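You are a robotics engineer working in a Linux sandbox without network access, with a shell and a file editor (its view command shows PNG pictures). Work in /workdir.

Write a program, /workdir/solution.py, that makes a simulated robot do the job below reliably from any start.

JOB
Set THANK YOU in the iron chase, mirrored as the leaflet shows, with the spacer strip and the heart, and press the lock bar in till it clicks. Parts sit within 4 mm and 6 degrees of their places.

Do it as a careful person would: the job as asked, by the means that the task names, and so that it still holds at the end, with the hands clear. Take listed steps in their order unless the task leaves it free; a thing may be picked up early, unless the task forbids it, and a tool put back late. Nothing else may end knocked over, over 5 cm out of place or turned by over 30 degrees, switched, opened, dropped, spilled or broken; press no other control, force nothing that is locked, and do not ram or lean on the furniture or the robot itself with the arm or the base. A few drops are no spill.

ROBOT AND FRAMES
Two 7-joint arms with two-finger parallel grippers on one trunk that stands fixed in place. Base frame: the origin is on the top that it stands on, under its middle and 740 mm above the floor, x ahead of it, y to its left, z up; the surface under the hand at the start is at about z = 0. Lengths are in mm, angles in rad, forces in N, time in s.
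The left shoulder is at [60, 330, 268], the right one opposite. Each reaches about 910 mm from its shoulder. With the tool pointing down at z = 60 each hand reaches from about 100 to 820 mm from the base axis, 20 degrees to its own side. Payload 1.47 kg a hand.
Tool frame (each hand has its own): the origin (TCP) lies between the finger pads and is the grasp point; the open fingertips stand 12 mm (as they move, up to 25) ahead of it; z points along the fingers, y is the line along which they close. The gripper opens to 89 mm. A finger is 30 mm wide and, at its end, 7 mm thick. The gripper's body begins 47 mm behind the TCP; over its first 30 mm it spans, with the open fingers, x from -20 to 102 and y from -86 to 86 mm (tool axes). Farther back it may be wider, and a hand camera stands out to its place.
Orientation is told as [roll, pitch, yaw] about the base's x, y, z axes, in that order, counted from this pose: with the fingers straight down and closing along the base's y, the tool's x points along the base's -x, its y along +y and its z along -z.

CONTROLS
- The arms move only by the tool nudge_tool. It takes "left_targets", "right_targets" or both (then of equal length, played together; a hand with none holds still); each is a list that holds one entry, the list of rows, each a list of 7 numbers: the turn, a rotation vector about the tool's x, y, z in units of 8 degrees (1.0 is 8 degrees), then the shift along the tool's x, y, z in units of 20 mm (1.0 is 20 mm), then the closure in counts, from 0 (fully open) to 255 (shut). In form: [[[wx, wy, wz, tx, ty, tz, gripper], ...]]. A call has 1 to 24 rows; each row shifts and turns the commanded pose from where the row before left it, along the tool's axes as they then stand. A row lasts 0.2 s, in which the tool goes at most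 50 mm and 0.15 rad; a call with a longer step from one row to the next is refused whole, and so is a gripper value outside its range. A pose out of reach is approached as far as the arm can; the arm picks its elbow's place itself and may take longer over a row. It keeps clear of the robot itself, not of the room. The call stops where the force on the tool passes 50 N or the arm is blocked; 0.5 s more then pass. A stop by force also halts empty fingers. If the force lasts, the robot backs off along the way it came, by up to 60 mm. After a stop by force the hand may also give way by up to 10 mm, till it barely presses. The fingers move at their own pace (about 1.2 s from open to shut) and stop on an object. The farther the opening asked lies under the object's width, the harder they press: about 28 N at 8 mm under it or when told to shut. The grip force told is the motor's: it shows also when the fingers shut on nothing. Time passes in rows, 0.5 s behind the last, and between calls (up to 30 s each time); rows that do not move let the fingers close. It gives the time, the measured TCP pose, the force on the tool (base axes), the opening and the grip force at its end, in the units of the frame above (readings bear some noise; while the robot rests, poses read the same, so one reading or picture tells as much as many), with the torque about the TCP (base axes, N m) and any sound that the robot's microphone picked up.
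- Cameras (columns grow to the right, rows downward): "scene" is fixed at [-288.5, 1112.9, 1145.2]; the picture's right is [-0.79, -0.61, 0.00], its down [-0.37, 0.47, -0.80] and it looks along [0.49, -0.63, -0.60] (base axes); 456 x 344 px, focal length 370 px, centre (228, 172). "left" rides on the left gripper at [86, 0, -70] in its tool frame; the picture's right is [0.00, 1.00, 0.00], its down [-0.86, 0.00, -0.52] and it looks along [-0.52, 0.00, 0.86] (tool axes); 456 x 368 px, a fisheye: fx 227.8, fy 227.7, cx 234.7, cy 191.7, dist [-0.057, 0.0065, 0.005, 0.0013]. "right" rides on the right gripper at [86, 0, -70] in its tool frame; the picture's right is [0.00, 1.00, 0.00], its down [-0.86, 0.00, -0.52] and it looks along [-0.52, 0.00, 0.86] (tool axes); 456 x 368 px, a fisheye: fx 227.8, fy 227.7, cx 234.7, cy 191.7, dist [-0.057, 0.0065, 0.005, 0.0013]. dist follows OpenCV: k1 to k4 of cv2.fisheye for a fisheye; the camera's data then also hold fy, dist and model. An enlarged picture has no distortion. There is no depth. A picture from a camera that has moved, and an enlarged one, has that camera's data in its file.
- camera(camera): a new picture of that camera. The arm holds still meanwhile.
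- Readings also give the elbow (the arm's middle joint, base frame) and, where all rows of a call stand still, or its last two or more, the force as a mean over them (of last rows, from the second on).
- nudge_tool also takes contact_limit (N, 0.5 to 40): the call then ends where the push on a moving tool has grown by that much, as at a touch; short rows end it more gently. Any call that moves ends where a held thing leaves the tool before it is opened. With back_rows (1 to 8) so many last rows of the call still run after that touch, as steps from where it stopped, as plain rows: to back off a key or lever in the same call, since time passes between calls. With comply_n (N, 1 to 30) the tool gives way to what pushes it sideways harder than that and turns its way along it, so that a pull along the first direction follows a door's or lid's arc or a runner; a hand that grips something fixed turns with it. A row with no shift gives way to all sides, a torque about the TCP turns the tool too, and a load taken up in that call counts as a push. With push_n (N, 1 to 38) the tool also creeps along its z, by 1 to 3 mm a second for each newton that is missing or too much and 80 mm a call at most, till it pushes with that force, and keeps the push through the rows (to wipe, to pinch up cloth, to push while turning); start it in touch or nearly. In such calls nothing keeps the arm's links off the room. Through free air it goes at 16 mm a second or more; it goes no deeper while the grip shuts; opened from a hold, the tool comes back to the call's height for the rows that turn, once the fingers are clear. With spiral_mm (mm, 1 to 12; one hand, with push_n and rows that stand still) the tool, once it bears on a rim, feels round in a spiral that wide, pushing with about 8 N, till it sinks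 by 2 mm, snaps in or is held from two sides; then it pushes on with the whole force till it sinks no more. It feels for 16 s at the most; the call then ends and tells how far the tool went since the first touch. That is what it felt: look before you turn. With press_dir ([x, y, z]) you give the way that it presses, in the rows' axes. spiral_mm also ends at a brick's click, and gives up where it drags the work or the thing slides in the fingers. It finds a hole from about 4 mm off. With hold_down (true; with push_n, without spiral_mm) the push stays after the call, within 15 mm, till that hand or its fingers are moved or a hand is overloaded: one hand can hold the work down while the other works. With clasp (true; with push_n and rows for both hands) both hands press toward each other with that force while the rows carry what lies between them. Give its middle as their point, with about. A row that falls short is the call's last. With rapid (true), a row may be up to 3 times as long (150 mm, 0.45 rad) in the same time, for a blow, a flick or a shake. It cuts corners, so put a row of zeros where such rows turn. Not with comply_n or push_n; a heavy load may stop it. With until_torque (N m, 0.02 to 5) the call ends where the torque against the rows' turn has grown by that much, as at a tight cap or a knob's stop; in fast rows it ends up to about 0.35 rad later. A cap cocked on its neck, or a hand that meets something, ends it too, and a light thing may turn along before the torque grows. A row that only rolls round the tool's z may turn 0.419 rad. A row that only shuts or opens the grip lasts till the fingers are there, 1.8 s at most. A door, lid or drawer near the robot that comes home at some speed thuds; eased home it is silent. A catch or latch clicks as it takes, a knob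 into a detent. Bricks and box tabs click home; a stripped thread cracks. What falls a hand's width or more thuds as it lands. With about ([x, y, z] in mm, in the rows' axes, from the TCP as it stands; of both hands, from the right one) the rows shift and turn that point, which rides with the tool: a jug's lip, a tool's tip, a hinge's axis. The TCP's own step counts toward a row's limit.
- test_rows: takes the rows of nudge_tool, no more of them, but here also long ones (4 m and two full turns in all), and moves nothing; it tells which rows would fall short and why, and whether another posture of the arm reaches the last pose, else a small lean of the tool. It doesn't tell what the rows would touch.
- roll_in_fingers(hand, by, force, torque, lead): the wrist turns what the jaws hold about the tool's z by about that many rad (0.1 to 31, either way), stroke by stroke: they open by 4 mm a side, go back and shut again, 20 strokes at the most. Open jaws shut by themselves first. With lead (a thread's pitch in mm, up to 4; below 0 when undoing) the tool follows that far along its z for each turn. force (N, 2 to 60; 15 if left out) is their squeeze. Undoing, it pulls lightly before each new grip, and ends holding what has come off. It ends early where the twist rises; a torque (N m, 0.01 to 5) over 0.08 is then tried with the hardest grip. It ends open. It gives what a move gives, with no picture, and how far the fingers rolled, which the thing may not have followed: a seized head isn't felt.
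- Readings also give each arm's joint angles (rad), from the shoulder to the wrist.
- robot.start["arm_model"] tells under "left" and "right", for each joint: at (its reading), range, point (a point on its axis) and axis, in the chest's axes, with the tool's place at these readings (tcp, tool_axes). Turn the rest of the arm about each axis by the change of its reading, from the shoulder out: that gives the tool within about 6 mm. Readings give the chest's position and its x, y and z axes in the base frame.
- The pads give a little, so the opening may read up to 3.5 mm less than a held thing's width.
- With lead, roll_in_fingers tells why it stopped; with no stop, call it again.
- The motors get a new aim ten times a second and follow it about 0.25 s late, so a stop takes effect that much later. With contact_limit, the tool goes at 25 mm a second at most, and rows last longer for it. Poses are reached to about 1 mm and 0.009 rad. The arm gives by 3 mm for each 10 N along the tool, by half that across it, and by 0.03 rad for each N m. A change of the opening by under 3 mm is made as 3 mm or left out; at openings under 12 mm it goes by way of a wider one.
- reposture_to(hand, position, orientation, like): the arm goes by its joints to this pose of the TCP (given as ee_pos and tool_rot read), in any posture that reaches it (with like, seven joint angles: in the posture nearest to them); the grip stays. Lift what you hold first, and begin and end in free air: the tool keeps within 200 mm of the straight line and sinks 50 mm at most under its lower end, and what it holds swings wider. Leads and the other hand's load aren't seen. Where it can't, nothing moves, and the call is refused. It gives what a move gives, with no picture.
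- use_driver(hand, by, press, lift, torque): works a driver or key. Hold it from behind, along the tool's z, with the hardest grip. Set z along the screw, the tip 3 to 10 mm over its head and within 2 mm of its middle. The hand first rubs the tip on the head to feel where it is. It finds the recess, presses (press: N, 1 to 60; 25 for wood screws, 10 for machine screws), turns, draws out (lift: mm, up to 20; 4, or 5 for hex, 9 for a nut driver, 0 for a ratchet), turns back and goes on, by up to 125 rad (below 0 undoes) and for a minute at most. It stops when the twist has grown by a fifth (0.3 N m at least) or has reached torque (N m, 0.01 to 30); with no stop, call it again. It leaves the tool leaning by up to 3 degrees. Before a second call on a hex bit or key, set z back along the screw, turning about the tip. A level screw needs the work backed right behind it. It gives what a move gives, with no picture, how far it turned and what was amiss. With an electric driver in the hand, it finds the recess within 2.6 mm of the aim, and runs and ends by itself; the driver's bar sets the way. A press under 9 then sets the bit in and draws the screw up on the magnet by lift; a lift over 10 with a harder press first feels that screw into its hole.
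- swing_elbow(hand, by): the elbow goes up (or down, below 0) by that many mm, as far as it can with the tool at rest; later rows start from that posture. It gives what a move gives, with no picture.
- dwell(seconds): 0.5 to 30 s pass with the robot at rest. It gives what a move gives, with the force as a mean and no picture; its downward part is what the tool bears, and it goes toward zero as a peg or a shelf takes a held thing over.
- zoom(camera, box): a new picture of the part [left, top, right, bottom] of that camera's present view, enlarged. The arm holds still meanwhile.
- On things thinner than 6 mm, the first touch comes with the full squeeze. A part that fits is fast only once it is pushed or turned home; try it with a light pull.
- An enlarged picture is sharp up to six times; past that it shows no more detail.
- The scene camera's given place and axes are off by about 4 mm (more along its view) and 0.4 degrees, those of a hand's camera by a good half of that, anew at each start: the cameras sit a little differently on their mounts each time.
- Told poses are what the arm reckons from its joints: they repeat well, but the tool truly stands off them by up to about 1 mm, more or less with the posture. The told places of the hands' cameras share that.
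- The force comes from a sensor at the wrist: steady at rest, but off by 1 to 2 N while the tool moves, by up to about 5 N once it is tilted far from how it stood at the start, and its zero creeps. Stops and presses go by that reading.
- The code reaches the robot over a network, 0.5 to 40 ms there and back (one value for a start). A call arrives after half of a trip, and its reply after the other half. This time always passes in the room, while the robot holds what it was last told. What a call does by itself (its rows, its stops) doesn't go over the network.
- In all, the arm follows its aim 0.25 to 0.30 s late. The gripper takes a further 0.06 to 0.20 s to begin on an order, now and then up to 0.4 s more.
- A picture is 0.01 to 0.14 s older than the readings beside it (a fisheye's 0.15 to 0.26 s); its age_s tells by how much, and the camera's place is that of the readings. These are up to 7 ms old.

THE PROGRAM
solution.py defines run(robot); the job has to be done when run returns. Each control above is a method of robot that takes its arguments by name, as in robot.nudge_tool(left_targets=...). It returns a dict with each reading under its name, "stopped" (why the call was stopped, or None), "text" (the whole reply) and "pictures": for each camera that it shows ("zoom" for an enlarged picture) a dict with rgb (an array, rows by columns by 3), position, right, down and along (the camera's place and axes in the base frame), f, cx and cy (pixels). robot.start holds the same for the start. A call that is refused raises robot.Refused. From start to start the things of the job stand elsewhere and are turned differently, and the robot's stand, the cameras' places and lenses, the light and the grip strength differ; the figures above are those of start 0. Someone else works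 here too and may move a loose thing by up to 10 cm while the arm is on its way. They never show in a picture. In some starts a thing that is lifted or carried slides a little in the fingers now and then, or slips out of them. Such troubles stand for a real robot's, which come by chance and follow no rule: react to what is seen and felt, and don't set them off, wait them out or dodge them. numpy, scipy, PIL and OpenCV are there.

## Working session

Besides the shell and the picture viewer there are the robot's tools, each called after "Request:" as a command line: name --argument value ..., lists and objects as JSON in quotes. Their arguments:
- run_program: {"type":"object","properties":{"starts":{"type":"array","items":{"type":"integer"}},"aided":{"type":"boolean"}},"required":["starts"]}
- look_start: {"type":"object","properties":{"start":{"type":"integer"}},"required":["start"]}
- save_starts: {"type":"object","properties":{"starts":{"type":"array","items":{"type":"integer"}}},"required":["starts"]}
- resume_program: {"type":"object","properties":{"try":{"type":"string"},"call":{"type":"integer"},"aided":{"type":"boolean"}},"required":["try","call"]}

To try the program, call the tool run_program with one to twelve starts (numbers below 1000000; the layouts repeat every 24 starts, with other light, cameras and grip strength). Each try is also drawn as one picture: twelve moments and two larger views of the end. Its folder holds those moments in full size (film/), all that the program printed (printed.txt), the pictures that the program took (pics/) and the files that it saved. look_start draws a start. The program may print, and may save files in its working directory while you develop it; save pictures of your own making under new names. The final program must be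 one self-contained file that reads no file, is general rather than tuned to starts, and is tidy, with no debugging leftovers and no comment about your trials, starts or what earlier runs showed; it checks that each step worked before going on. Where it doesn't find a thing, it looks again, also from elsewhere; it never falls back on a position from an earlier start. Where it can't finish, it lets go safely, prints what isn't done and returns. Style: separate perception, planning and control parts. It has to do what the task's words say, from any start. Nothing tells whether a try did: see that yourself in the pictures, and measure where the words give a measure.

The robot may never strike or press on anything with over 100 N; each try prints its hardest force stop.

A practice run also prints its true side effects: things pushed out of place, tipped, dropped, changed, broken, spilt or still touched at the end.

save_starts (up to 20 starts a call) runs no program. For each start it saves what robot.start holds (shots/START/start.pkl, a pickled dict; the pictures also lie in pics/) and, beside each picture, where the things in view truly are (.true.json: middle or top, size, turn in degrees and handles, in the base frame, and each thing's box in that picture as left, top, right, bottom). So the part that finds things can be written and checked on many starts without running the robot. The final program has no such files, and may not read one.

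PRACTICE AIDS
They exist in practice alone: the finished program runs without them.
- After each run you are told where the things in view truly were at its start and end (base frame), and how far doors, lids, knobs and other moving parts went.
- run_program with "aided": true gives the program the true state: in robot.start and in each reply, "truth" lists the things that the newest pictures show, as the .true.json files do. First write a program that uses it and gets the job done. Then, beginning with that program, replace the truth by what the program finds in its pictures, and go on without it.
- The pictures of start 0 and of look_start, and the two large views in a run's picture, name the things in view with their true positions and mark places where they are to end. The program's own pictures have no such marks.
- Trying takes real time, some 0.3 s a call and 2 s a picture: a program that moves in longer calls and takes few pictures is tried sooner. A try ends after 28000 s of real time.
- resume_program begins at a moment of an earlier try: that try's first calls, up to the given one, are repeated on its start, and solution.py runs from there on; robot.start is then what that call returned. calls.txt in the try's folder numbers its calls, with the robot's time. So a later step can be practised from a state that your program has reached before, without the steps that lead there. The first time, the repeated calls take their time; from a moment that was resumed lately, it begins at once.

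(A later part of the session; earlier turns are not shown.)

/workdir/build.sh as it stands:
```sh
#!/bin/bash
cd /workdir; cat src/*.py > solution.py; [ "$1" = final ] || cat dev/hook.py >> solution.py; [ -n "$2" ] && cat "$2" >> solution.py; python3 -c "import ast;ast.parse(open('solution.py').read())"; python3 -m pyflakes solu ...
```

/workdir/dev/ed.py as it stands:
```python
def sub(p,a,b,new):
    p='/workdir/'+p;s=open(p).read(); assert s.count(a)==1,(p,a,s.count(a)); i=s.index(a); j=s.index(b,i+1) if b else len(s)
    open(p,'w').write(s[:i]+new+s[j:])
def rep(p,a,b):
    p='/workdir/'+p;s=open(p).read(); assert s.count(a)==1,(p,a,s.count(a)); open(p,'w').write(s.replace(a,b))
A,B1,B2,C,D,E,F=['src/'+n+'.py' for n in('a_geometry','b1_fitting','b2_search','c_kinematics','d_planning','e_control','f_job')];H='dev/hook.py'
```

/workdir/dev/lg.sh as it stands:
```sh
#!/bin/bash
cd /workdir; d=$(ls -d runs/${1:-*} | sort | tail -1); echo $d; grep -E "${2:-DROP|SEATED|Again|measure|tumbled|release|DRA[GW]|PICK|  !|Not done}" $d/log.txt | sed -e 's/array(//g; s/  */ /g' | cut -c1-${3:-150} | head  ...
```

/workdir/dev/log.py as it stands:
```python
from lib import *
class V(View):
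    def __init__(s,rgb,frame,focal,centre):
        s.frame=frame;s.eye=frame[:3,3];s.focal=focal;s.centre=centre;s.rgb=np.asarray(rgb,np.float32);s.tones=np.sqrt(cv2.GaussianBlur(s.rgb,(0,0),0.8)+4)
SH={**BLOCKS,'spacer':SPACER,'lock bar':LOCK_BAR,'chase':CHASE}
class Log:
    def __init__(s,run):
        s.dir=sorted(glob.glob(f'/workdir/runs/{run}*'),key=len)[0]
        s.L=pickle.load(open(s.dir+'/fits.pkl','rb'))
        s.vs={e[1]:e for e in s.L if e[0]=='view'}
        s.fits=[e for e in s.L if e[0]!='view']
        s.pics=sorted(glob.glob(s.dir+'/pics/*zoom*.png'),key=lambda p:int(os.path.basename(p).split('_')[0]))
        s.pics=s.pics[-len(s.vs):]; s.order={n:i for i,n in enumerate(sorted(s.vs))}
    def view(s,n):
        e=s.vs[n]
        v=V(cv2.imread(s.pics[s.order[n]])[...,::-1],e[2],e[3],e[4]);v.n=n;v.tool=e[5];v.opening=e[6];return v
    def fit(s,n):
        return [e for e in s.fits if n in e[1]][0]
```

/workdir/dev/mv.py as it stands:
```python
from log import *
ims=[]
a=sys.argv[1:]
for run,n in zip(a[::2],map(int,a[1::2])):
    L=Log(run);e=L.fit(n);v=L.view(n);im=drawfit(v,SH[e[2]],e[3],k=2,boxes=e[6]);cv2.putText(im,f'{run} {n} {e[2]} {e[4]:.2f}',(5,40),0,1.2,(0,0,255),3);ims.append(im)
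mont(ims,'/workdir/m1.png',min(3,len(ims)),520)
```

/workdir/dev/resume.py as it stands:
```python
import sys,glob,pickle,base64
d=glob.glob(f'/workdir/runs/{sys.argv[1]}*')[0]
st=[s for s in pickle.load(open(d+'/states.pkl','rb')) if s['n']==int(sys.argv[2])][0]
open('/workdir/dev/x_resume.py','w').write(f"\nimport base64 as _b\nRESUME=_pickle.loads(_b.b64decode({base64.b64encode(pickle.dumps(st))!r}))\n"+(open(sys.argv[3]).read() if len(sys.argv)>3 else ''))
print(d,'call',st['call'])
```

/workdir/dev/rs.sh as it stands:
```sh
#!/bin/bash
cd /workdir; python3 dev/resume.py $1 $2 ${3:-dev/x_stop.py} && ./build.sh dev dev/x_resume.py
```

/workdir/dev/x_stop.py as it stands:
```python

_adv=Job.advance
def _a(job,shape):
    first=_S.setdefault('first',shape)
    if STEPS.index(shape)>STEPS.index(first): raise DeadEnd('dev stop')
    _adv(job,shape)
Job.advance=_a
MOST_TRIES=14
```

```bash
cd /workdir && dev/lg.sh; dev/rs.sh 035_start156 156
```

```text
runs/036_start151
#379 662s measure K True 0.96 (375.2,-1.1,17.8 y0.2 T0.3) true(374,0,18.4 y0 T0) vs guess [1.10 -1.68 -0.01 r[-0.4 -0.5 -0. ]]
#380 662s PICK K left open 56.0 tuck 0 grasp [-5. 0. 25.2] [-1. 0. 0.] goal False
#408 692s Again: the K does not go in.
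#414 706s release K [-103.09 -17.56 -4.84 r[ -0.2 1.6 176.4]] F [-0.3 -1.5 1.4]
#426 714s measure T True 0.98 (162.4,-30.4,21.2 y-176.6 T1.0) true(161,-29,22.4 y-177 T0) vs guess [1.18 -1.40 -0.67 r[ 0. -0.2 0.5]]
#426 714s SEATED T misfit 0.26 [-0.42 -2.60 -0.67 r[ 0. -0.2 0.5]]
#427 714s measure H True 0.98 (189.9,-28.5,21.0 y-176.7 T1.0) true(189,-27,22.4 y-177 T0) vs guess [1.39 -1.88 -0.93 r[-0.1 0.2 0.4]]
#427 714s SEATED H misfit 0.31 [-0.45 -3.08 -0.93 r[-0.1 0.2 0.4]]
#428 714s measure A True 0.96 (224.3,-29.4,20.0 y-174.1 T1.2) true(223,-28,22.4 y-174 T0) vs guess [-3.92 0.86 -2.04 r[ 0.2 -0.1 2.9]]
#428 714s Again: the A does not lie right in its slot.
#433 717s tumbled N 0.95 150 (271.3,-26.0,21.7 y-170.4 T0.4) true(270,-25,22.4 y-170 T0)
#433 717s measure N True 0.95 (271.3,-26.0,21.7 y-170.4 T0.4) true(270,-25,22.4 y-170 T0) vs guess [-21.78 -0.11 -0.47 r[-0.6 0.1 6.6]]
#433 717s Again: the N does not lie right in its slot.
#433 717s DRAW A [-5.75 -0.34 -2.01 r[ 0.2 -0.1 2.9]] 3
#438 730s measure A True 0.89 (222.2,-27.6,21.3 y-173.7 T0.8) true(223,-28,22.4 y-174 T0) vs guess [1.86 -2.03 1.34 r[-0.5 0.2 0.4]]
#448 742s measure A True 0.96 (222.5,-28.4,20.4 y-174.6 T0.9) true(223,-28,22.4 y-174 T0) vs guess [-3.83 1.08 -1.81 r[ 0.2 -0. 2.4]]
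#448 742s SEATED A misfit 0.57 [-5.68 -0.12 -1.81 r[ 0.2 -0. 2.4]]
#448 742s DRAW N [-25.04 0.08 -0.78 r[-0.3 -0. 6.6]] 3
#453 752s measure N True 0.92 (271.8,-25.8,21.7 y-170.7 T1.1) true(270,-25,22.4 y-170 T0) vs guess [-0.47 -0.14 0.01 r[ 0.3 0.7 -0.3]]
#464 773s measure N True 0.84 (247.4,-27.6,20.2 y-175.6 T0.2) true(248,-27,22.4 y-175 T0) vs guess [2.96 1.41 -0.63 r[-0.1 0.1 1.3]]
#464 773s SEATED N misfit 0.13 [-1.26 0.21 -0.63 r[-0.1 0.1 1.3]]
#468 778s measure K True 0.95 (372.5,1.8,17.6 y-0.1 T0.4) true(374,1,18.4 y0 T0) vs guess [-2.74 1.92 0.64 r[-0.1 0.3 -0.1]]
#469 778s PICK K left open 56.0 tuck 0 grasp [-5. 0. 25.2] [1. 0. 0.] goal False
#489 810s release K [0.81 -0.55 5.89 r[0.1 0.3 0.1]] F [ 1.4 -0.1 -0.1]
#497 817s measure K True 0.95 (276.3,-26.6,20.9 y-176.8 T1.2) true(275,-26,22.4 y-177 T0) vs guess [1.10 1.33 -1.55 r[ 0.2 -0. 0.3]]
#497 817s SEATED K misfit 0.24 [-1.20 0.13 -1.55 r[ 0.2 -0. 0.3]]
#497 817s Not done: spacer, Y, O, U, heart, lock bar, the click; dev stop.
/workdir/runs/035_start156 call 156
2758 solution.py
```

Request:
resume_program --try "035_start156" --call 156 --aided true

```text
start 156: the program ran to its end; ended at 291 s after 19 calls; force stops 0; side effects: none; picture: runs/037_start156/film.png
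truly, at the start (base frame, mm): iron chase middle [244.0, 169.0, 18.0], turned 103.0 degrees; letter t block middle [195.0, 426.0, 17.0], turned -119.0 degrees; letter h block middle [378.0, -18.0, 20.0], turned -166.0 degrees; letter a block middle [345.0, 308.0, 20.0], turned 8.0 degrees; letter n block middle [310.0, 23.0, 20.0], turned 31.0 degrees; letter k block middle [194.0, 347.0, 17.0], turned 44.0 degrees; letter y block middle [494.0, 282.0, 20.0], turned -129.0 degrees; letter o block middle [251.0, 579.0, 20.0], turned 105.0 degrees; letter u block middle [176.0, -135.0, 15.0], turned 60.0 degrees; heart block middle [483.0, -79.0, 20.0], turned -129.0 degrees; spacer strip middle [417.0, 361.0, 17.0], turned 10.0 degrees; lock bar middle [251.0, 493.0, 16.0], turned -176.0 degrees; green work mat middle [354.0, 149.0, 4.0], turned -90.0 degrees; receipt printer plug middle [820.0, -20.0, 186.0], turned 90.0 degrees; outlet box middle [820.0, -20.0, 172.0], turned 90.0 degrees; wood type leaflet middle [634.0, 340.0, 133.0], turned -90.0 degrees
truly, at the end (base frame, mm): iron chase middle [244.0, 169.0, 18.0], turned 103.0 degrees; letter t block middle [198.0, 217.0, 24.0], turned 102.0 degrees; letter h block middle [210.0, 189.0, 24.0], turned -77.0 degrees; letter a block middle [212.0, 159.0, 24.0], turned 103.0 degrees; letter n block middle [310.0, 23.0, 20.0], turned 31.0 degrees; letter k block middle [193.0, 347.0, 17.0], turned 44.0 degrees; letter y block middle [494.0, 282.0, 20.0], turned -129.0 degrees; letter o block middle [251.0, 579.0, 20.0], turned 105.0 degrees; letter u block middle [176.0, -135.0, 15.0], turned 61.0 degrees; heart block middle [483.0, -79.0, 20.0], turned -129.0 degrees; spacer strip middle [417.0, 361.0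, 17.0], turned 10.0 degrees; lock bar middle [251.0, 493.0, 16.0], turned -176.0 degrees
Not done: N, K, spacer, Y, O, U, heart, lock bar, the click; dev stop.
```

```bash
cd /workdir && dev/lg.sh; sed -n '/^#438/,/^#448/p' runs/036_start151/log.txt | cut -c1-200; grep -E '^ *(43[89]|44[0-4])\b' runs/036_start151/calls.txt | cut -c1-400; grep STATE runs/035_start147/log.txt | sed -n '/STATE N/p' | head -3 | cut -c1-40
```

```text
runs/037_start156
#156 0s DRAW A [-11.65 -3.22 -2.06 r[ 0.3 -0.1 2.5]] 3
#161 263s measure A True 0.91 (215.6,154.0,21.4 y105.2 T0.5) true(216,152,22.4 y105 T0) vs guess [2.50 1.74 1.63 r[-0.2 0.3 0.1]]
#172 282s measure A True 0.95 (212.7,158.5,18.7 y103.5 T3.1) true(212,159,22.4 y103 T0) vs guess [1.06 1.53 -2.97 r[2.5 1.6 0.9]]
#172 282s SEATED A misfit 0.46 [-4.10 0.33 -2.97 r[2.5 1.6 0.9]]
#172 282s Not done: N, K, spacer, Y, O, U, heart, lock bar, the click; dev stop.
#438 730s measure A True 0.89 (222.2,-27.6,21.3 y-173.7 T0.8) true(223,-28,22.4 y-174 T0) vs guess [1.86 -2.03 1.34 r[-0.5  0.2  0.4]]
#447 742s chase above 0.79 (216.2,5.3,17.3 y-177.0 T0.7) true(217,5,18.0 y-177 T0) [1.68 -1.38 0.44 r[-0.3  0.1  0. ]]
#448 742s measure A True 0.96 (222.5,-28.4,20.4 y-174.6 T0.9) true(223,-28,22.4 y-174 T0) vs guess [-3.83 1.08 -1.81 r[ 0.2 -0.   2.4]]
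438 730.3 s zoom
439 732.3 s nudge_tool
440 734.6 s nudge_tool
441 736.1 s nudge_tool
442 738.1 s nudge_tool
443 740.2 s nudge_tool
444 740.2 s test_rows
#214 340s STATE N left [ 2.3 -1.2 -1.4  
#231 374s STATE N right [ 0.3  0.1  0.9 
#243 403s STATE N right [ 0.7  0.2  0.6 
```

```bash
cd /workdir/dev && python3 -c "
from ed import *
rep(D,'(0, 0, 0), (2.5, 2.5, 0))]','(0, 0, 0), (4, 3, 0))]')
"; cd ..; dev/rs.sh 035_start147 231
```

```text
/workdir/runs/035_start147 call 231
2758 solution.py
```

Request:
resume_program --try "035_start147" --call 231 --aided true

```text
start 147: the program ran to its end; ended at 555 s after 110 calls; force stops 0; side effects: none; picture: runs/038_start147/film.png
truly, at the start (base frame, mm): iron chase middle [261.0, -18.0, 18.0], turned -22.0 degrees; letter t block middle [336.0, 206.0, 20.0], turned -98.0 degrees; letter h block middle [405.0, -335.0, 20.0], turned 143.0 degrees; letter a block middle [380.0, 480.0, 20.0], turned 9.0 degrees; letter n block middle [196.0, 124.0, 17.0], turned 140.0 degrees; letter k block middle [442.0, 218.0, 20.0], turned 102.0 degrees; letter y block middle [491.0, 93.0, 20.0], turned 89.0 degrees; letter o block middle [209.0, 367.0, 20.0], turned -178.0 degrees; letter u block middle [294.0, -408.0, 20.0], turned 149.0 degrees; heart block middle [501.0, -39.0, 20.0], turned 51.0 degrees; spacer strip middle [415.0, 98.0, 17.0], turned -116.0 degrees; lock bar middle [462.0, 461.0, 16.0], turned 93.0 degrees; letter e block middle [273.0, 268.0, 20.0], turned -85.0 degrees; letter l block middle [356.0, 409.0, 20.0], turned -99.0 degrees; wood type leaflet middle [644.0, 272.0, 133.0], turned -90.0 degrees; green work mat middle [361.0, 49.0, 4.0], turned -89.0 degrees
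truly, at the end (base frame, mm): iron chase middle [262.0, -18.0, 18.0], turned -22.0 degrees; letter t block middle [327.0, -8.0, 24.0], turned -22.0 degrees; letter h block middle [302.0, 2.0, 24.0], turned 158.0 degrees; letter a block middle [275.0, 13.0, 24.0], turned -22.0 degrees; letter n block middle [247.0, 24.0, 24.0], turned -22.0 degrees; letter k block middle [442.0, 218.0, 20.0], turned 102.0 degrees; letter y block middle [491.0, 93.0, 20.0], turned 89.0 degrees; letter o block middle [209.0, 367.0, 20.0], turned -178.0 degrees; letter u block middle [294.0, -408.0, 20.0], turned 149.0 degrees; heart block middle [501.0, -39.0, 20.0], turned 51.0 degrees; spacer strip middle [415.0, 98.0, 17.0], turned -116.0 degrees; lock bar middle [462.0, 461.0, 16.0], turned 93.0 degrees
Not done: K, spacer, Y, O, U, heart, lock bar, the click; dev stop.
```

```bash
cd /workdir && dev/lg.sh; dev/rs.sh 035_start104 136
```

```text
runs/038_start147
#240 378s tumbled N 0.94 73 (189.7,131.1,18.5 y135.8 T156.1) true(191,132,14.3 y136 T155)
#241 378s tumbled N 0.71 47 (202.5,-94.7,20.7 y-89.4 T90.2) true(191,132,14.3 y136 T155)
#242 378s tumbled N 0.80 51 (189.9,139.6,17.7 y-134.0 T156.4) true(191,132,14.3 y136 T155)
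#243 378s tumbled N 0.70 45 (176.0,-78.3,26.1 y110.6 T121.8) true(191,132,14.3 y136 T155)
#247 395s tumbled N 0.98 73 (191.9,130.0,17.9 y135.8 T155.2) true(191,132,14.3 y136 T155)
#247 395s measure N True 0.98 (191.9,130.0,17.9 y135.8 T155.2) true(191,132,14.3 y136 T155) vs guess [-1.95 0.71 1.46 r[ 0.2 -0.9 0. ]]
#248 395s PICK N right open 56.0 tuck 0 grasp [ -0.9 0. -21.8] [ 0.94 0. -0.34] goal (350.0,125.0,21.3 y90.0 T180.0)
#257 410s release N [56.56 133.66 -2.27 r[100.2 148.8 -0.9]] F [ 0.2 -0.3 0.5]
#263 417s tumbled N 0.99 73 (350.2,126.2,22.5 y90.1 T179.3) true(350,128,18.4 y90 T180)
#263 417s measure N True 0.99 (350.2,126.2,22.5 y90.1 T179.3) true(350,128,18.4 y90 T180) vs guess [0.34 -0.18 -0.67 r[ 0.3 -0.6 -0. ]]
#264 417s PICK N right open 56.0 tuck 0 grasp [ 13.1 0. -16.5] [0.83 0. 0.56] goal (350.0,125.0,22.5 y180.0 T90.0)
#274 437s release N [57.16 133.58 -1.71 r[-115.7 -23.2 -115. ]] F [0.6 0.3 0.3]
#284 456s tumbled N 0.91 73 (348.4,124.6,22.9 y-165.4 T89.2) true(352,125,21.4 y-177 T90)
#284 456s measure N True 0.91 (348.4,124.6,22.9 y-165.4 T89.2) true(352,125,21.4 y-177 T90) vs guess [0.52 0.98 -2.43 r[ 0. 0.9 -0. ]]
#285 456s Again: the arm does not get there.
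#294 479s tumbled N 0.87 73 (352.1,123.3,22.8 y-143.6 T88.1) true(352,125,21.4 y-177 T90)
#294 479s measure N True 0.87 (352.1,123.3,22.8 y-143.6 T88.1) true(352,125,21.4 y-177 T90) vs guess [-0.18 1.29 3.63 r[-0.1 1.1 1.2]]
#295 479s PICK N right open 56.0 tuck 0 grasp [20.5 0. 23.1] [ 0.82 0. -0.57] goal (350.0,-175.0,18.0 y0.0 T0.0)
#305 498s release N [169.95 -144.91 0.38 r[-0.6 0.3 21.9]] F [ 0.7 -0.6 0.5]
#314 518s measure N True 0.91 (348.0,-175.4,17.6 y-0.8 T0.3) true(349,-175,18.4 y0 T0) vs guess [-2.69 -0.50 -3.22 r[-0.2 -0.3 -0.6]]
#315 518s PICK N left open 56.0 tuck 0 grasp [-5. 0. 25.2] [-1. 0. 0.] goal False
#330 540s release N [-0.76 -0.02 3.30 r[-0. 0.3 -0.1]] F [-1.2 1.4 0.2]
#338 547s measure N True 0.86 (246.4,24.1,20.3 y-22.3 T0.7) true(247,24,22.4 y-22 T0) vs guess [1.54 1.21 -1.45 r[ 0.1 -0. -0.2]]
#338 547s SEATED N misfit 0.22 [-0.69 0.01 -1.45 r[ 0.1 -0. -0.2]]
#338 547s Not done: K, spacer, Y, O, U, heart, lock bar, the click; dev stop.
/workdir/runs/035_start104 call 136
2758 solution.py
```

Request:
resume_program --try "035_start104" --call 136 --aided true

```text
start 104: the program ran to its end; ended at 399 s after 106 calls; force stops 0; side effects: none; picture: runs/039_start104/film.png
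truly, at the start (base frame, mm): iron chase middle [238.0, 29.0, 18.0], turned -82.0 degrees; letter t block middle [453.0, 453.0, 20.0], turned -43.0 degrees; letter h block middle [500.0, -67.0, 20.0], turned 146.0 degrees; letter a block middle [195.0, 326.0, 17.0], turned -40.0 degrees; letter n block middle [231.0, 203.0, 20.0], turned -59.0 degrees; letter k block middle [392.0, 519.0, 18.0], turned 169.0 degrees; letter y block middle [497.0, 318.0, 20.0], turned 98.0 degrees; letter o block middle [457.0, 73.0, 20.0], turned 169.0 degrees; letter u block middle [213.0, -105.0, 20.0], turned -66.0 degrees; heart block middle [419.0, -33.0, 20.0], turned -152.0 degrees; spacer strip middle [400.0, 198.0, 17.0], turned 49.0 degrees; lock bar middle [200.0, 499.0, 15.0], turned -42.0 degrees; letter l block middle [360.0, 410.0, 20.0], turned -100.0 degrees; green work mat middle [360.0, 50.0, 4.0], turned -90.0 degrees; letter e block middle [275.0, 270.0, 20.0], turned -86.0 degrees; wood type leaflet middle [638.0, 241.0, 133.0], turned -89.0 degrees
truly, at the end (base frame, mm): iron chase middle [238.0, 29.0, 18.0], turned -82.0 degrees; letter t block middle [278.0, -23.0, 24.0], turned -82.0 degrees; letter h block middle [276.0, 5.0, 24.0], turned 98.0 degrees; letter a block middle [195.0, 326.0, 17.0], turned -40.0 degrees; letter n block middle [231.0, 203.0, 20.0], turned -59.0 degrees; letter k block middle [392.0, 519.0, 17.0], turned 169.0 degrees; letter y block middle [497.0, 318.0, 20.0], turned 98.0 degrees; letter o block middle [457.0, 73.0, 20.0], turned 169.0 degrees; letter u block middle [213.0, -105.0, 20.0], turned -66.0 degrees; heart block middle [419.0, -33.0, 20.0], turned -152.0 degrees; spacer strip middle [400.0, 198.0, 17.0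], turned 49.0 degrees; lock bar middle [200.0, 499.0, 15.0], turned -43.0 degrees
Not done: A, N, K, spacer, Y, O, U, heart, lock bar, the click; dev stop.
```

```bash
cd /workdir && dev/lg.sh; dev/rs.sh 035_start118 241
```

```text
runs/039_start104
#147 224s tumbled H 0.96 51 (371.4,-19.5,29.6 y-121.0 T141.9) true(373,-20,27.4 y59 T141)
#148 224s tumbled H 0.53 50 (196.0,-179.6,18.8 y-177.5 T114.5) true(373,-20,27.4 y59 T141)
#149 224s tumbled H 0.42 68 (166.3,-50.2,23.3 y131.4 T118.0) true(373,-20,27.4 y59 T141)
#150 224s tumbled H 0.62 67 (194.4,-76.0,21.3 y97.5 T129.2) true(373,-20,27.4 y59 T141)
#158 258s tumbled H 0.98 72 (372.0,-20.2,30.2 y-121.2 T139.8) true(373,-20,27.4 y59 T141)
#158 258s measure H True 0.98 (372.0,-20.2,30.2 y-121.2 T139.8) true(373,-20,27.4 y59 T141) vs guess [0.32 -1.10 0.06 r[ 2.1 0.2 -0. ]]
#159 258s PICK H right open 42.0 tuck 0 grasp [ 0. 0. -22.3] [ 0. -1. 0.] goal (350.0,-125.0,21.3 y0.0 T180.0)
#169 275s release H [137.46 57.35 -1.19 r[135.6 118. -0.3]] F [-1.2 -0.6 2.8]
#179 297s tumbled H 0.95 73 (348.8,-124.5,21.5 y-0.1 T178.9) true(351,-124,18.4 y180 T180)
#179 297s measure H True 0.95 (348.8,-124.5,21.5 y-0.1 T178.9) true(351,-124,18.4 y180 T180) vs guess [-1.63 -0.36 -0.21 r[ 0.1 -1.1 0.1]]
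#180 297s PICK H left open 56.0 tuck 0 grasp [ 17.1 0. -16.5] [0.83 0. 0.56] goal (350.0,-125.0,22.0 y45.0 T90.0)
#188 317s ! swing_ left hand out of reach, approached as far as the arm can: row 1 [0.6, -0.2, -0.4]
#191 321s release H [137.37 56.88 -1.21 r[ 95.4 -47.2 95.7]] F [-0.7 0.2 2.9]
#197 328s tumbled H 0.92 106 (351.7,-123.0,21.8 y135.1 T90.0) true(351,-125,20.4 y0 T90)
#197 328s measure H True 0.92 (351.7,-123.0,21.8 y135.1 T90.0) true(351,-125,20.4 y0 T90) vs guess [0.61 0.09 -2.46 r[-0.5 -0.1 0.2]]
#198 328s PICK H left open 56.0 tuck 0 grasp [20.5 0. 21.1] [-0.56 0. 0.83] goal (350.0,-125.0,18.0 y45.0 T0.0)
#207 345s release H [137.70 56.12 -4.27 r[ 0.2 0.6 127.2]] F [ 0.1 -1.1 0.6]
#214 358s ! swing_ left hand out of reach, approached as far as the arm can: row 1 [0.4, -0.2, -0.3]
#215 358s measure H True 0.96 (349.6,-125.1,17.8 y44.7 T0.5) true(352,-124,18.4 y-135 T0) vs guess [0.28 -0.11 -0.36 r[ 0. 0.6 -0.4]]
#216 358s PICK H left open 56.0 tuck 0 grasp [-5. 0. 25.2] [1. 0. 0.] goal False
#231 382s release H [-0.11 -0.37 4.52 r[ 0.2 -0.1 -0.1]] F [0. 0.6 0.6]
#239 391s measure H True 0.95 (274.5,4.1,21.0 y-81.8 T0.8) true(276,5,22.4 y98 T0) vs guess [1.45 1.17 -0.91 r[-0.2 -0.1 0.2]]
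#239 391s SEATED H misfit 0.14 [-0.48 -0.03 -0.91 r[-0.2 -0.1 0.2]]
#239 391s Not done: A, N, K, spacer, Y, O, U, heart, lock bar, the click; dev stop.
/workdir/runs/035_start118 call 241
2758 solution.py
```

Request:
resume_program --try "035_start118" --call 241 --aided true

```text
start 118: the program ran to its end; ended at 520 s after 83 calls; force stops 0; side effects: none; picture: runs/040_start118/film.png
truly, at the start (base frame, mm): iron chase middle [302.0, -9.0, 18.0], turned 77.0 degrees; letter t block middle [199.0, 302.0, 17.0], turned 50.0 degrees; letter h block middle [458.0, -447.0, 20.0], turned 65.0 degrees; letter a block middle [493.0, 253.0, 20.0], turned -2.0 degrees; letter n block middle [152.0, -34.0, 12.0], turned 178.0 degrees; letter k block middle [362.0, 133.0, 20.0], turned -18.0 degrees; letter y block middle [474.0, 184.0, 20.0], turned 159.0 degrees; letter o block middle [215.0, 200.0, 20.0], turned 20.0 degrees; letter u block middle [234.0, -452.0, 20.0], turned -67.0 degrees; heart block middle [364.0, -297.0, 20.0], turned -99.0 degrees; spacer strip middle [504.0, 373.0, 17.0], turned 101.0 degrees; lock bar middle [417.0, 404.0, 16.0], turned -89.0 degrees; green work mat middle [360.0, -50.0, 4.0], turned -90.0 degrees; letter e block middle [275.0, 170.0, 20.0], turned -86.0 degrees; letter l block middle [360.0, 310.0, 20.0], turned -100.0 degrees; wood type leaflet middle [640.0, 148.0, 133.0], turned -89.0 degrees
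truly, at the end (base frame, mm): iron chase middle [302.0, -9.0, 18.0], turned 77.0 degrees; letter t block middle [282.0, 54.0, 24.0], turned 77.0 degrees; letter h block middle [275.0, 28.0, 24.0], turned 77.0 degrees; letter a block middle [269.0, -1.0, 24.0], turned 77.0 degrees; letter n block middle [152.0, -34.0, 12.0], turned 178.0 degrees; letter k block middle [363.0, 133.0, 20.0], turned -17.0 degrees; letter y block middle [474.0, 184.0, 20.0], turned 159.0 degrees; letter o block middle [215.0, 200.0, 20.0], turned 20.0 degrees; letter u block middle [234.0, -452.0, 20.0], turned -67.0 degrees; heart block middle [364.0, -297.0, 20.0], turned -99.0 degrees; spacer strip middle [504.0, 373.0, 17.0], turned 101.0 degrees; lock bar middle [417.0, 404.0, 16.0], turned -89.0 degrees
Not done: N, K, spacer, Y, O, U, heart, lock bar, the click; dev stop.
```

```bash
cd /workdir && dev/lg.sh '*' 'SEATED|Again|measure|DRA[GW]|PICK|Not done' 120; dev/rs.sh 035_start149 368
```

```text
runs/040_start118
#258 424s measure A True 0.94 (320.0,20.6,26.7 y-117.8 T90.6) true(319,19,25.4 y164 T90) vs guess [0.08 -0.00 0.84 r[ 1.
#262 432s measure A True 0.97 (318.9,21.0,26.5 y-8.8 T89.8) true(319,19,25.4 y164 T90) vs guess [-0.17 1.13 0.14 r[ 0.1 
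#263 432s PICK A left open 37.3 tuck 0 grasp [27.5 0. 1.6] [ 0. -1. 0.] goal (350.0,-175.0,23.0 y0.0 T90.0)
#279 457s measure A True 0.97 (349.9,-175.8,23.0 y-164.8 T90.8) true(348,-175,21.4 y172 T90) vs guess [0.45 -1.19 -0.66 
#280 457s PICK A left open 56.0 tuck 0 grasp [16.5 0. 21.1] [-0.56 0. 0.83] goal (350.0,-175.0,18.0 y45.0 T0.0)
#296 481s measure A True 0.96 (350.1,-174.2,17.3 y44.9 T0.2) true(351,-174,18.4 y45 T0) vs guess [1.12 0.79 -0.45 r[-0.1
#297 481s PICK A left open 56.0 tuck 0 grasp [-5. 0. 25.2] [-1. 0. 0.] goal False
#321 512s measure A True 0.91 (267.3,-0.8,19.6 y77.3 T0.6) true(269,-1,22.4 y77 T0) vs guess [1.01 1.41 -1.77 r[0.2 0.1 
#321 512s SEATED A misfit 0.27 [-0.76 0.21 -1.77 r[0.2 0.1 0.1]]
#321 512s Not done: N, K, spacer, Y, O, U, heart, lock bar, the click; dev stop.
/workdir/runs/035_start149 call 368
2758 solution.py
```

Request:
resume_program --try "035_start149" --call 368 --aided true

```text
start 149: the program ran to its end; ended at 706 s after 57 calls; force stops 0; side effects: none; picture: runs/041_start149/film.png
truly, at the start (base frame, mm): iron chase middle [238.0, -11.0, 18.0], turned 75.0 degrees; letter t block middle [487.0, 394.0, 20.0], turned -72.0 degrees; letter h block middle [533.0, 38.0, 15.0], turned 151.0 degrees; letter a block middle [295.0, 551.0, 20.0], turned -26.0 degrees; letter n block middle [294.0, 274.0, 20.0], turned 22.0 degrees; letter k block middle [223.0, 451.0, 20.0], turned 9.0 degrees; letter y block middle [392.0, 296.0, 20.0], turned 37.0 degrees; letter o block middle [492.0, 481.0, 20.0], turned -115.0 degrees; letter u block middle [296.0, -326.0, 16.0], turned -4.0 degrees; heart block middle [482.0, -41.0, 20.0], turned -123.0 degrees; spacer strip middle [472.0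, 176.0, 17.0], turned 66.0 degrees; lock bar middle [440.0, 500.0, 19.0], turned -95.0 degrees; green work mat middle [360.0, 150.0, 4.0], turned -90.0 degrees; letter l block middle [360.0, 510.0, 20.0], turned -100.0 degrees; letter e block middle [275.0, 370.0, 20.0], turned -86.0 degrees; wood type leaflet middle [634.0, 340.0, 133.0], turned -90.0 degrees
truly, at the end (base frame, mm): iron chase middle [238.0, -11.0, 18.0], turned 75.0 degrees; letter t block middle [220.0, 53.0, 24.0], turned 75.0 degrees; letter h block middle [213.0, 27.0, 24.0], turned -105.0 degrees; letter a block middle [205.0, -1.0, 24.0], turned 75.0 degrees; letter n block middle [198.0, -30.0, 24.0], turned 75.0 degrees; letter k block middle [191.0, -56.0, 24.0], turned 75.0 degrees; letter y block middle [392.0, 296.0, 20.0], turned 37.0 degrees; letter o block middle [492.0, 481.0, 20.0], turned -115.0 degrees; letter u block middle [296.0, -326.0, 16.0], turned -3.0 degrees; heart block middle [482.0, -41.0, 20.0], turned -123.0 degrees; spacer strip middle [230.0, -8.0, 21.0], turned 75.0 degrees; lock bar middle [440.0, 500.0, 19.0], turned -95.0 degrees
Not done: Y, O, U, heart, lock bar, the click; dev stop.
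```

```bash
cd /workdir && dev/lg.sh '*' 'SEATED|Again|measure|DRA[GW]|PICK|Not done' 120; dev/rs.sh 035_start149 $(grep 'STATE spacer' runs/035_start149/log.txt | awk '{n=substr($1,2)+0; if(n>415){print n; exit}}')
```

```text
runs/041_start149
#382 642s measure spacer True 0.96 (300.4,4.1,36.1 y72.6 T2.0) true(303,7,36.0 y73 T0) vs guess [-2.40 0.06 -2.12 r[0.3 
#383 642s PICK spacer left open 23.0 tuck 0 grasp [ 0. 0. 22.5] [-1. 0. 0.] goal False
#422 696s measure spacer True 0.89 (229.0,-7.1,21.1 y75.0 T0.2) true(230,-8,21.0 y75 T0) vs guess [1.70 8.34 0.06 r[-0. 
#422 696s SEATED spacer misfit 0.03 [0.30 -0.06 0.06 r[-0. -0. 0.]]
#422 696s Not done: Y, O, U, heart, lock bar, the click; dev stop.
/workdir/runs/035_start149 call 424
2758 solution.py
```

Request:
resume_program --try "035_start149" --call 424 --aided true

```text
start 149: the program ran to its end; ended at 1275 s after 315 calls; force stops 0; side effects: none; picture: runs/042_start149/film.png
truly, at the start (base frame, mm): iron chase middle [238.0, -11.0, 18.0], turned 75.0 degrees; letter t block middle [487.0, 394.0, 20.0], turned -72.0 degrees; letter h block middle [533.0, 38.0, 15.0], turned 151.0 degrees; letter a block middle [295.0, 551.0, 20.0], turned -26.0 degrees; letter n block middle [294.0, 274.0, 20.0], turned 22.0 degrees; letter k block middle [223.0, 451.0, 20.0], turned 9.0 degrees; letter y block middle [392.0, 296.0, 20.0], turned 37.0 degrees; letter o block middle [492.0, 481.0, 20.0], turned -115.0 degrees; letter u block middle [296.0, -326.0, 16.0], turned -4.0 degrees; heart block middle [482.0, -41.0, 20.0], turned -123.0 degrees; spacer strip middle [472.0, 176.0, 17.0], turned 66.0 degrees; lock bar middle [440.0, 500.0, 19.0], turned -95.0 degrees;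 green work mat middle [360.0, 150.0, 4.0], turned -90.0 degrees; letter l block middle [360.0, 510.0, 20.0], turned -100.0 degrees; letter e block middle [275.0, 370.0, 20.0], turned -86.0 degrees; wood type leaflet middle [634.0, 340.0, 133.0], turned -90.0 degrees
truly, at the end (base frame, mm): iron chase middle [238.0, -11.0, 18.0], turned 75.0 degrees; letter t block middle [222.0, 53.0, 24.0], turned 75.0 degrees; letter h block middle [218.0, 26.0, 24.0], turned -105.0 degrees; letter a block middle [206.0, -1.0, 24.0], turned 75.0 degrees; letter n block middle [199.0, -30.0, 24.0], turned 75.0 degrees; letter k block middle [191.0, -57.0, 24.0], turned 75.0 degrees; letter y block middle [392.0, 296.0, 20.0], turned 37.0 degrees; letter o block middle [492.0, 481.0, 20.0], turned -115.0 degrees; letter u block middle [297.0, -327.0, 16.0], turned -3.0 degrees; heart block middle [482.0, -41.0, 20.0], turned -124.0 degrees; spacer strip middle [327.0, -1.0, 13.0], turned 72.0 degrees; lock bar middle [440.0, 500.0, 19.0], turned -95.0 degrees
Not done: spacer, Y, O, U, heart, lock bar, the click; the spacer does not come to its place.
```

```bash
cd /workdir && dev/lg.sh '*' 'SEATED|Again|measure|DRA[GW]|PICK|Not done' 120 30
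```

```text
runs/042_start149
#436 725s measure spacer True 0.92 (325.3,-0.8,12.7 y71.8 T90.0) true(326,-1,13.0 y72 T90) vs guess [-0.04 0.04 0.29 r[-
#436 725s DRAG spacer [ 6.76 -13.39 0. ]
#441 732s measure spacer True 0.98 (325.3,-1.2,12.5 y71.7 T90.0) true(326,-1,13.0 y72 T90) vs guess [-0.34 -0.18 0.17 r[
#460 770s measure spacer True 0.95 (325.5,-0.0,12.7 y71.7 T90.0) true(326,-1,13.0 y72 T90) vs guess [0.38 0.15 -2.20 r[-
#460 770s DRAG spacer [ 4.7 14.25 0. ]
#465 778s measure spacer True 0.98 (325.4,-1.0,12.5 y71.7 T90.0) true(326,-1,13.0 y72 T90) vs guess [-0.97 -0.17 0.26 r[
#483 813s measure spacer True 0.93 (327.2,-0.5,12.7 y71.7 T90.0) true(326,-1,13.0 y72 T90) vs guess [0.57 0.05 1.90 r[-0
#483 813s DRAG spacer [ 4.7 14.24 0. ]
#489 824s measure spacer True 0.98 (325.3,-1.1,12.5 y71.7 T90.0) true(326,-1,13.0 y72 T90) vs guess [-1.18 -0.19 -1.69 r
#507 854s measure spacer True 0.97 (325.4,0.0,12.7 y71.7 T90.0) true(326,-1,13.0 y72 T90) vs guess [-0.11 0.03 0.07 r[-0
#507 854s DRAG spacer [ 4.7 14.24 0. ]
#512 862s measure spacer True 0.98 (325.2,-1.0,12.5 y71.7 T90.0) true(326,-1,13.0 y72 T90) vs guess [-0.99 -0.12 0.20 r[
#528 890s measure spacer True 0.95 (325.6,0.2,12.7 y71.7 T90.0) true(326,-1,13.0 y72 T90) vs guess [0.83 0.15 0.30 r[-0.
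#528 890s DRAG spacer [ 4.71 14.24 0. ]
#533 898s measure spacer True 0.98 (325.2,-1.1,12.5 y71.7 T90.0) true(326,-1,13.0 y72 T90) vs guess [-1.33 -0.18 0.09 r[
#550 929s measure spacer True 0.93 (325.0,-0.7,12.7 y71.8 T90.0) true(326,-1,13.0 y72 T90) vs guess [0.11 0.07 -2.17 r[ 
#550 929s DRAG spacer [ 6.75 -13.39 0. ]
#555 936s measure spacer True 0.98 (325.4,-1.0,12.5 y71.7 T90.0) true(326,-1,13.0 y72 T90) vs guess [-0.15 -0.19 0.45 r[
#571 965s measure spacer True 0.91 (327.1,-1.3,12.7 y71.7 T90.0) true(326,-1,13.0 y72 T90) vs guess [0.37 0.06 -0.45 r[-
#571 965s DRAG spacer [ 6.73 -13.4 0. ]
#576 974s measure spacer True 0.98 (325.4,-1.2,12.5 y71.7 T90.0) true(326,-1,13.0 y72 T90) vs guess [-0.46 -0.17 -1.71 r
#592 1001s measure spacer True 0.91 (326.4,-2.1,12.7 y71.7 T90.0) true(327,-1,13.0 y72 T90) vs guess [-0.73 0.13 -1.13 r
#592 1001s DRAG spacer [ 6.74 -13.4 0. ]
#597 1009s measure spacer True 0.98 (325.4,-1.0,12.5 y71.8 T90.0) true(327,-1,13.0 y72 T90) vs guess [0.71 -0.17 -1.28 r
#616 1042s measure spacer True 0.95 (326.4,-2.0,12.7 y71.7 T90.0) true(327,-1,13.0 y72 T90) vs guess [-0.21 0.08 0.98 r[
#616 1042s DRAG spacer [ 6.75 -13.4 0. ]
#621 1051s measure spacer True 0.97 (325.5,-1.1,12.6 y71.7 T90.0) true(327,-1,13.0 y72 T90) vs guess [0.63 -0.17 -1.08 r
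#637 1082s measure spacer True 0.87 (326.5,-2.4,12.7 y71.7 T90.0) true(327,-1,13.0 y72 T90) vs guess [-1.84 0.07 1.55 r[
#637 1082s DRAG spacer [ 6.74 -13.4 0. ]
#642 1090s measure spacer True 0.97 (325.7,-1.3,12.6 y71.7 T90.0) true(327,-1,13.0 y72 T90) vs guess [0.79 -0.13 -1.14 r
```

```bash
cd /workdir && grep -c DRAG runs/0[123]*/log.txt | grep -v ':0'; for f in $(grep -l DRAG runs/0[12]*/log.txt runs/03[0-4]*/log.txt); do echo $f; grep -E 'DRAG|measure' $f | grep -A2 DRAG | sed -e 's/  */ /g' | cut -c1-110 | head -7; done; cd dev; python3 mv.py 042_start149 441 042_start149 465
```

```text
runs/021_start50/log.txt:1
runs/023_start103/log.txt:1
runs/025_start100/log.txt:23
runs/025_start113/log.txt:1
runs/031_start146/log.txt:1
runs/034_start145/log.txt:1
runs/035_start149/log.txt:9
runs/035_start156/log.txt:1
runs/021_start50/log.txt
#197 305s DRAG spacer [-11.02 10.18 0. ] 31
#202 313s measure spacer True 0.89 (190.2,473.5,4.6 y92.6 T90.1) true(192,474,5.0 y93 T90) vs guess [-0.18 0.1
#220 342s measure spacer True 0.95 (181.9,482.7,4.4 y92.7 T90.0) true(182,483,5.0 y93 T90) vs guess [-0.43 -0.
runs/023_start103/log.txt
#514 832s DRAG heart None 0
#539 897s measure heart True 0.94 (384.4,-282.6,17.8 y-44.1 T0.5) true(384,-284,18.4 y-44 T0) vs guess [-0.24 
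#567 934s measure heart True 0.91 (259.5,23.7,21.6 y-176.8 T0.2) true(258,24,22.4 y-177 T0) vs guess [1.42 1.6
runs/025_start100/log.txt
#549 879s DRAG lock bar [30. 0.31 0. ] 90
#555 903s measure lock bar False 0.72 (264.1,9.1,42.3 y0.3 T160.2) true(521,183,12.0 y89 T119) vs guess [27.66
#568 910s DRAG lock bar None 0
#577 934s DRAG lock bar None 0
#586 950s DRAG lock bar None 0
#598 964s DRAG lock bar None 0
#608 985s DRAG lock bar None 0
runs/025_start113/log.txt
#166 274s DRAG K None 0
#176 319s measure K True 0.96 (446.3,471.1,17.1 y-156.0 T0.0) true(446,472,18.4 y-156 T0) vs guess [0.28 2.67 
#204 356s measure K True 0.94 (300.6,204.1,22.0 y-112.8 T0.7) true(300,203,22.4 y-112 T0) vs guess [0.80 0.31 
runs/031_start146/log.txt
#213 351s DRAG spacer [-11.09 10.1 0. ] 31
#218 359s measure spacer True 0.91 (190.7,473.7,4.6 y92.5 T90.1) true(191,474,5.0 y93 T90) vs guess [-0.71 0.1
#236 387s measure spacer True 0.97 (180.8,483.1,4.5 y92.8 T90.0) true(181,483,5.0 y93 T90) vs guess [-0.56 -0.
runs/034_start145/log.txt
#947 1316s DRAG lock bar None 0
#1036 1446s measure lock bar True 0.86 (301.6,128.8,35.4 y177.0 T13.9) true(301,129,34.0 y-3 T14) vs guess [-3
#1063 1481s measure lock bar True 0.90 (185.4,52.9,21.4 y-7.0 T0.2) true(185,54,24.0 y173 T0) vs guess [-0.11 
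```

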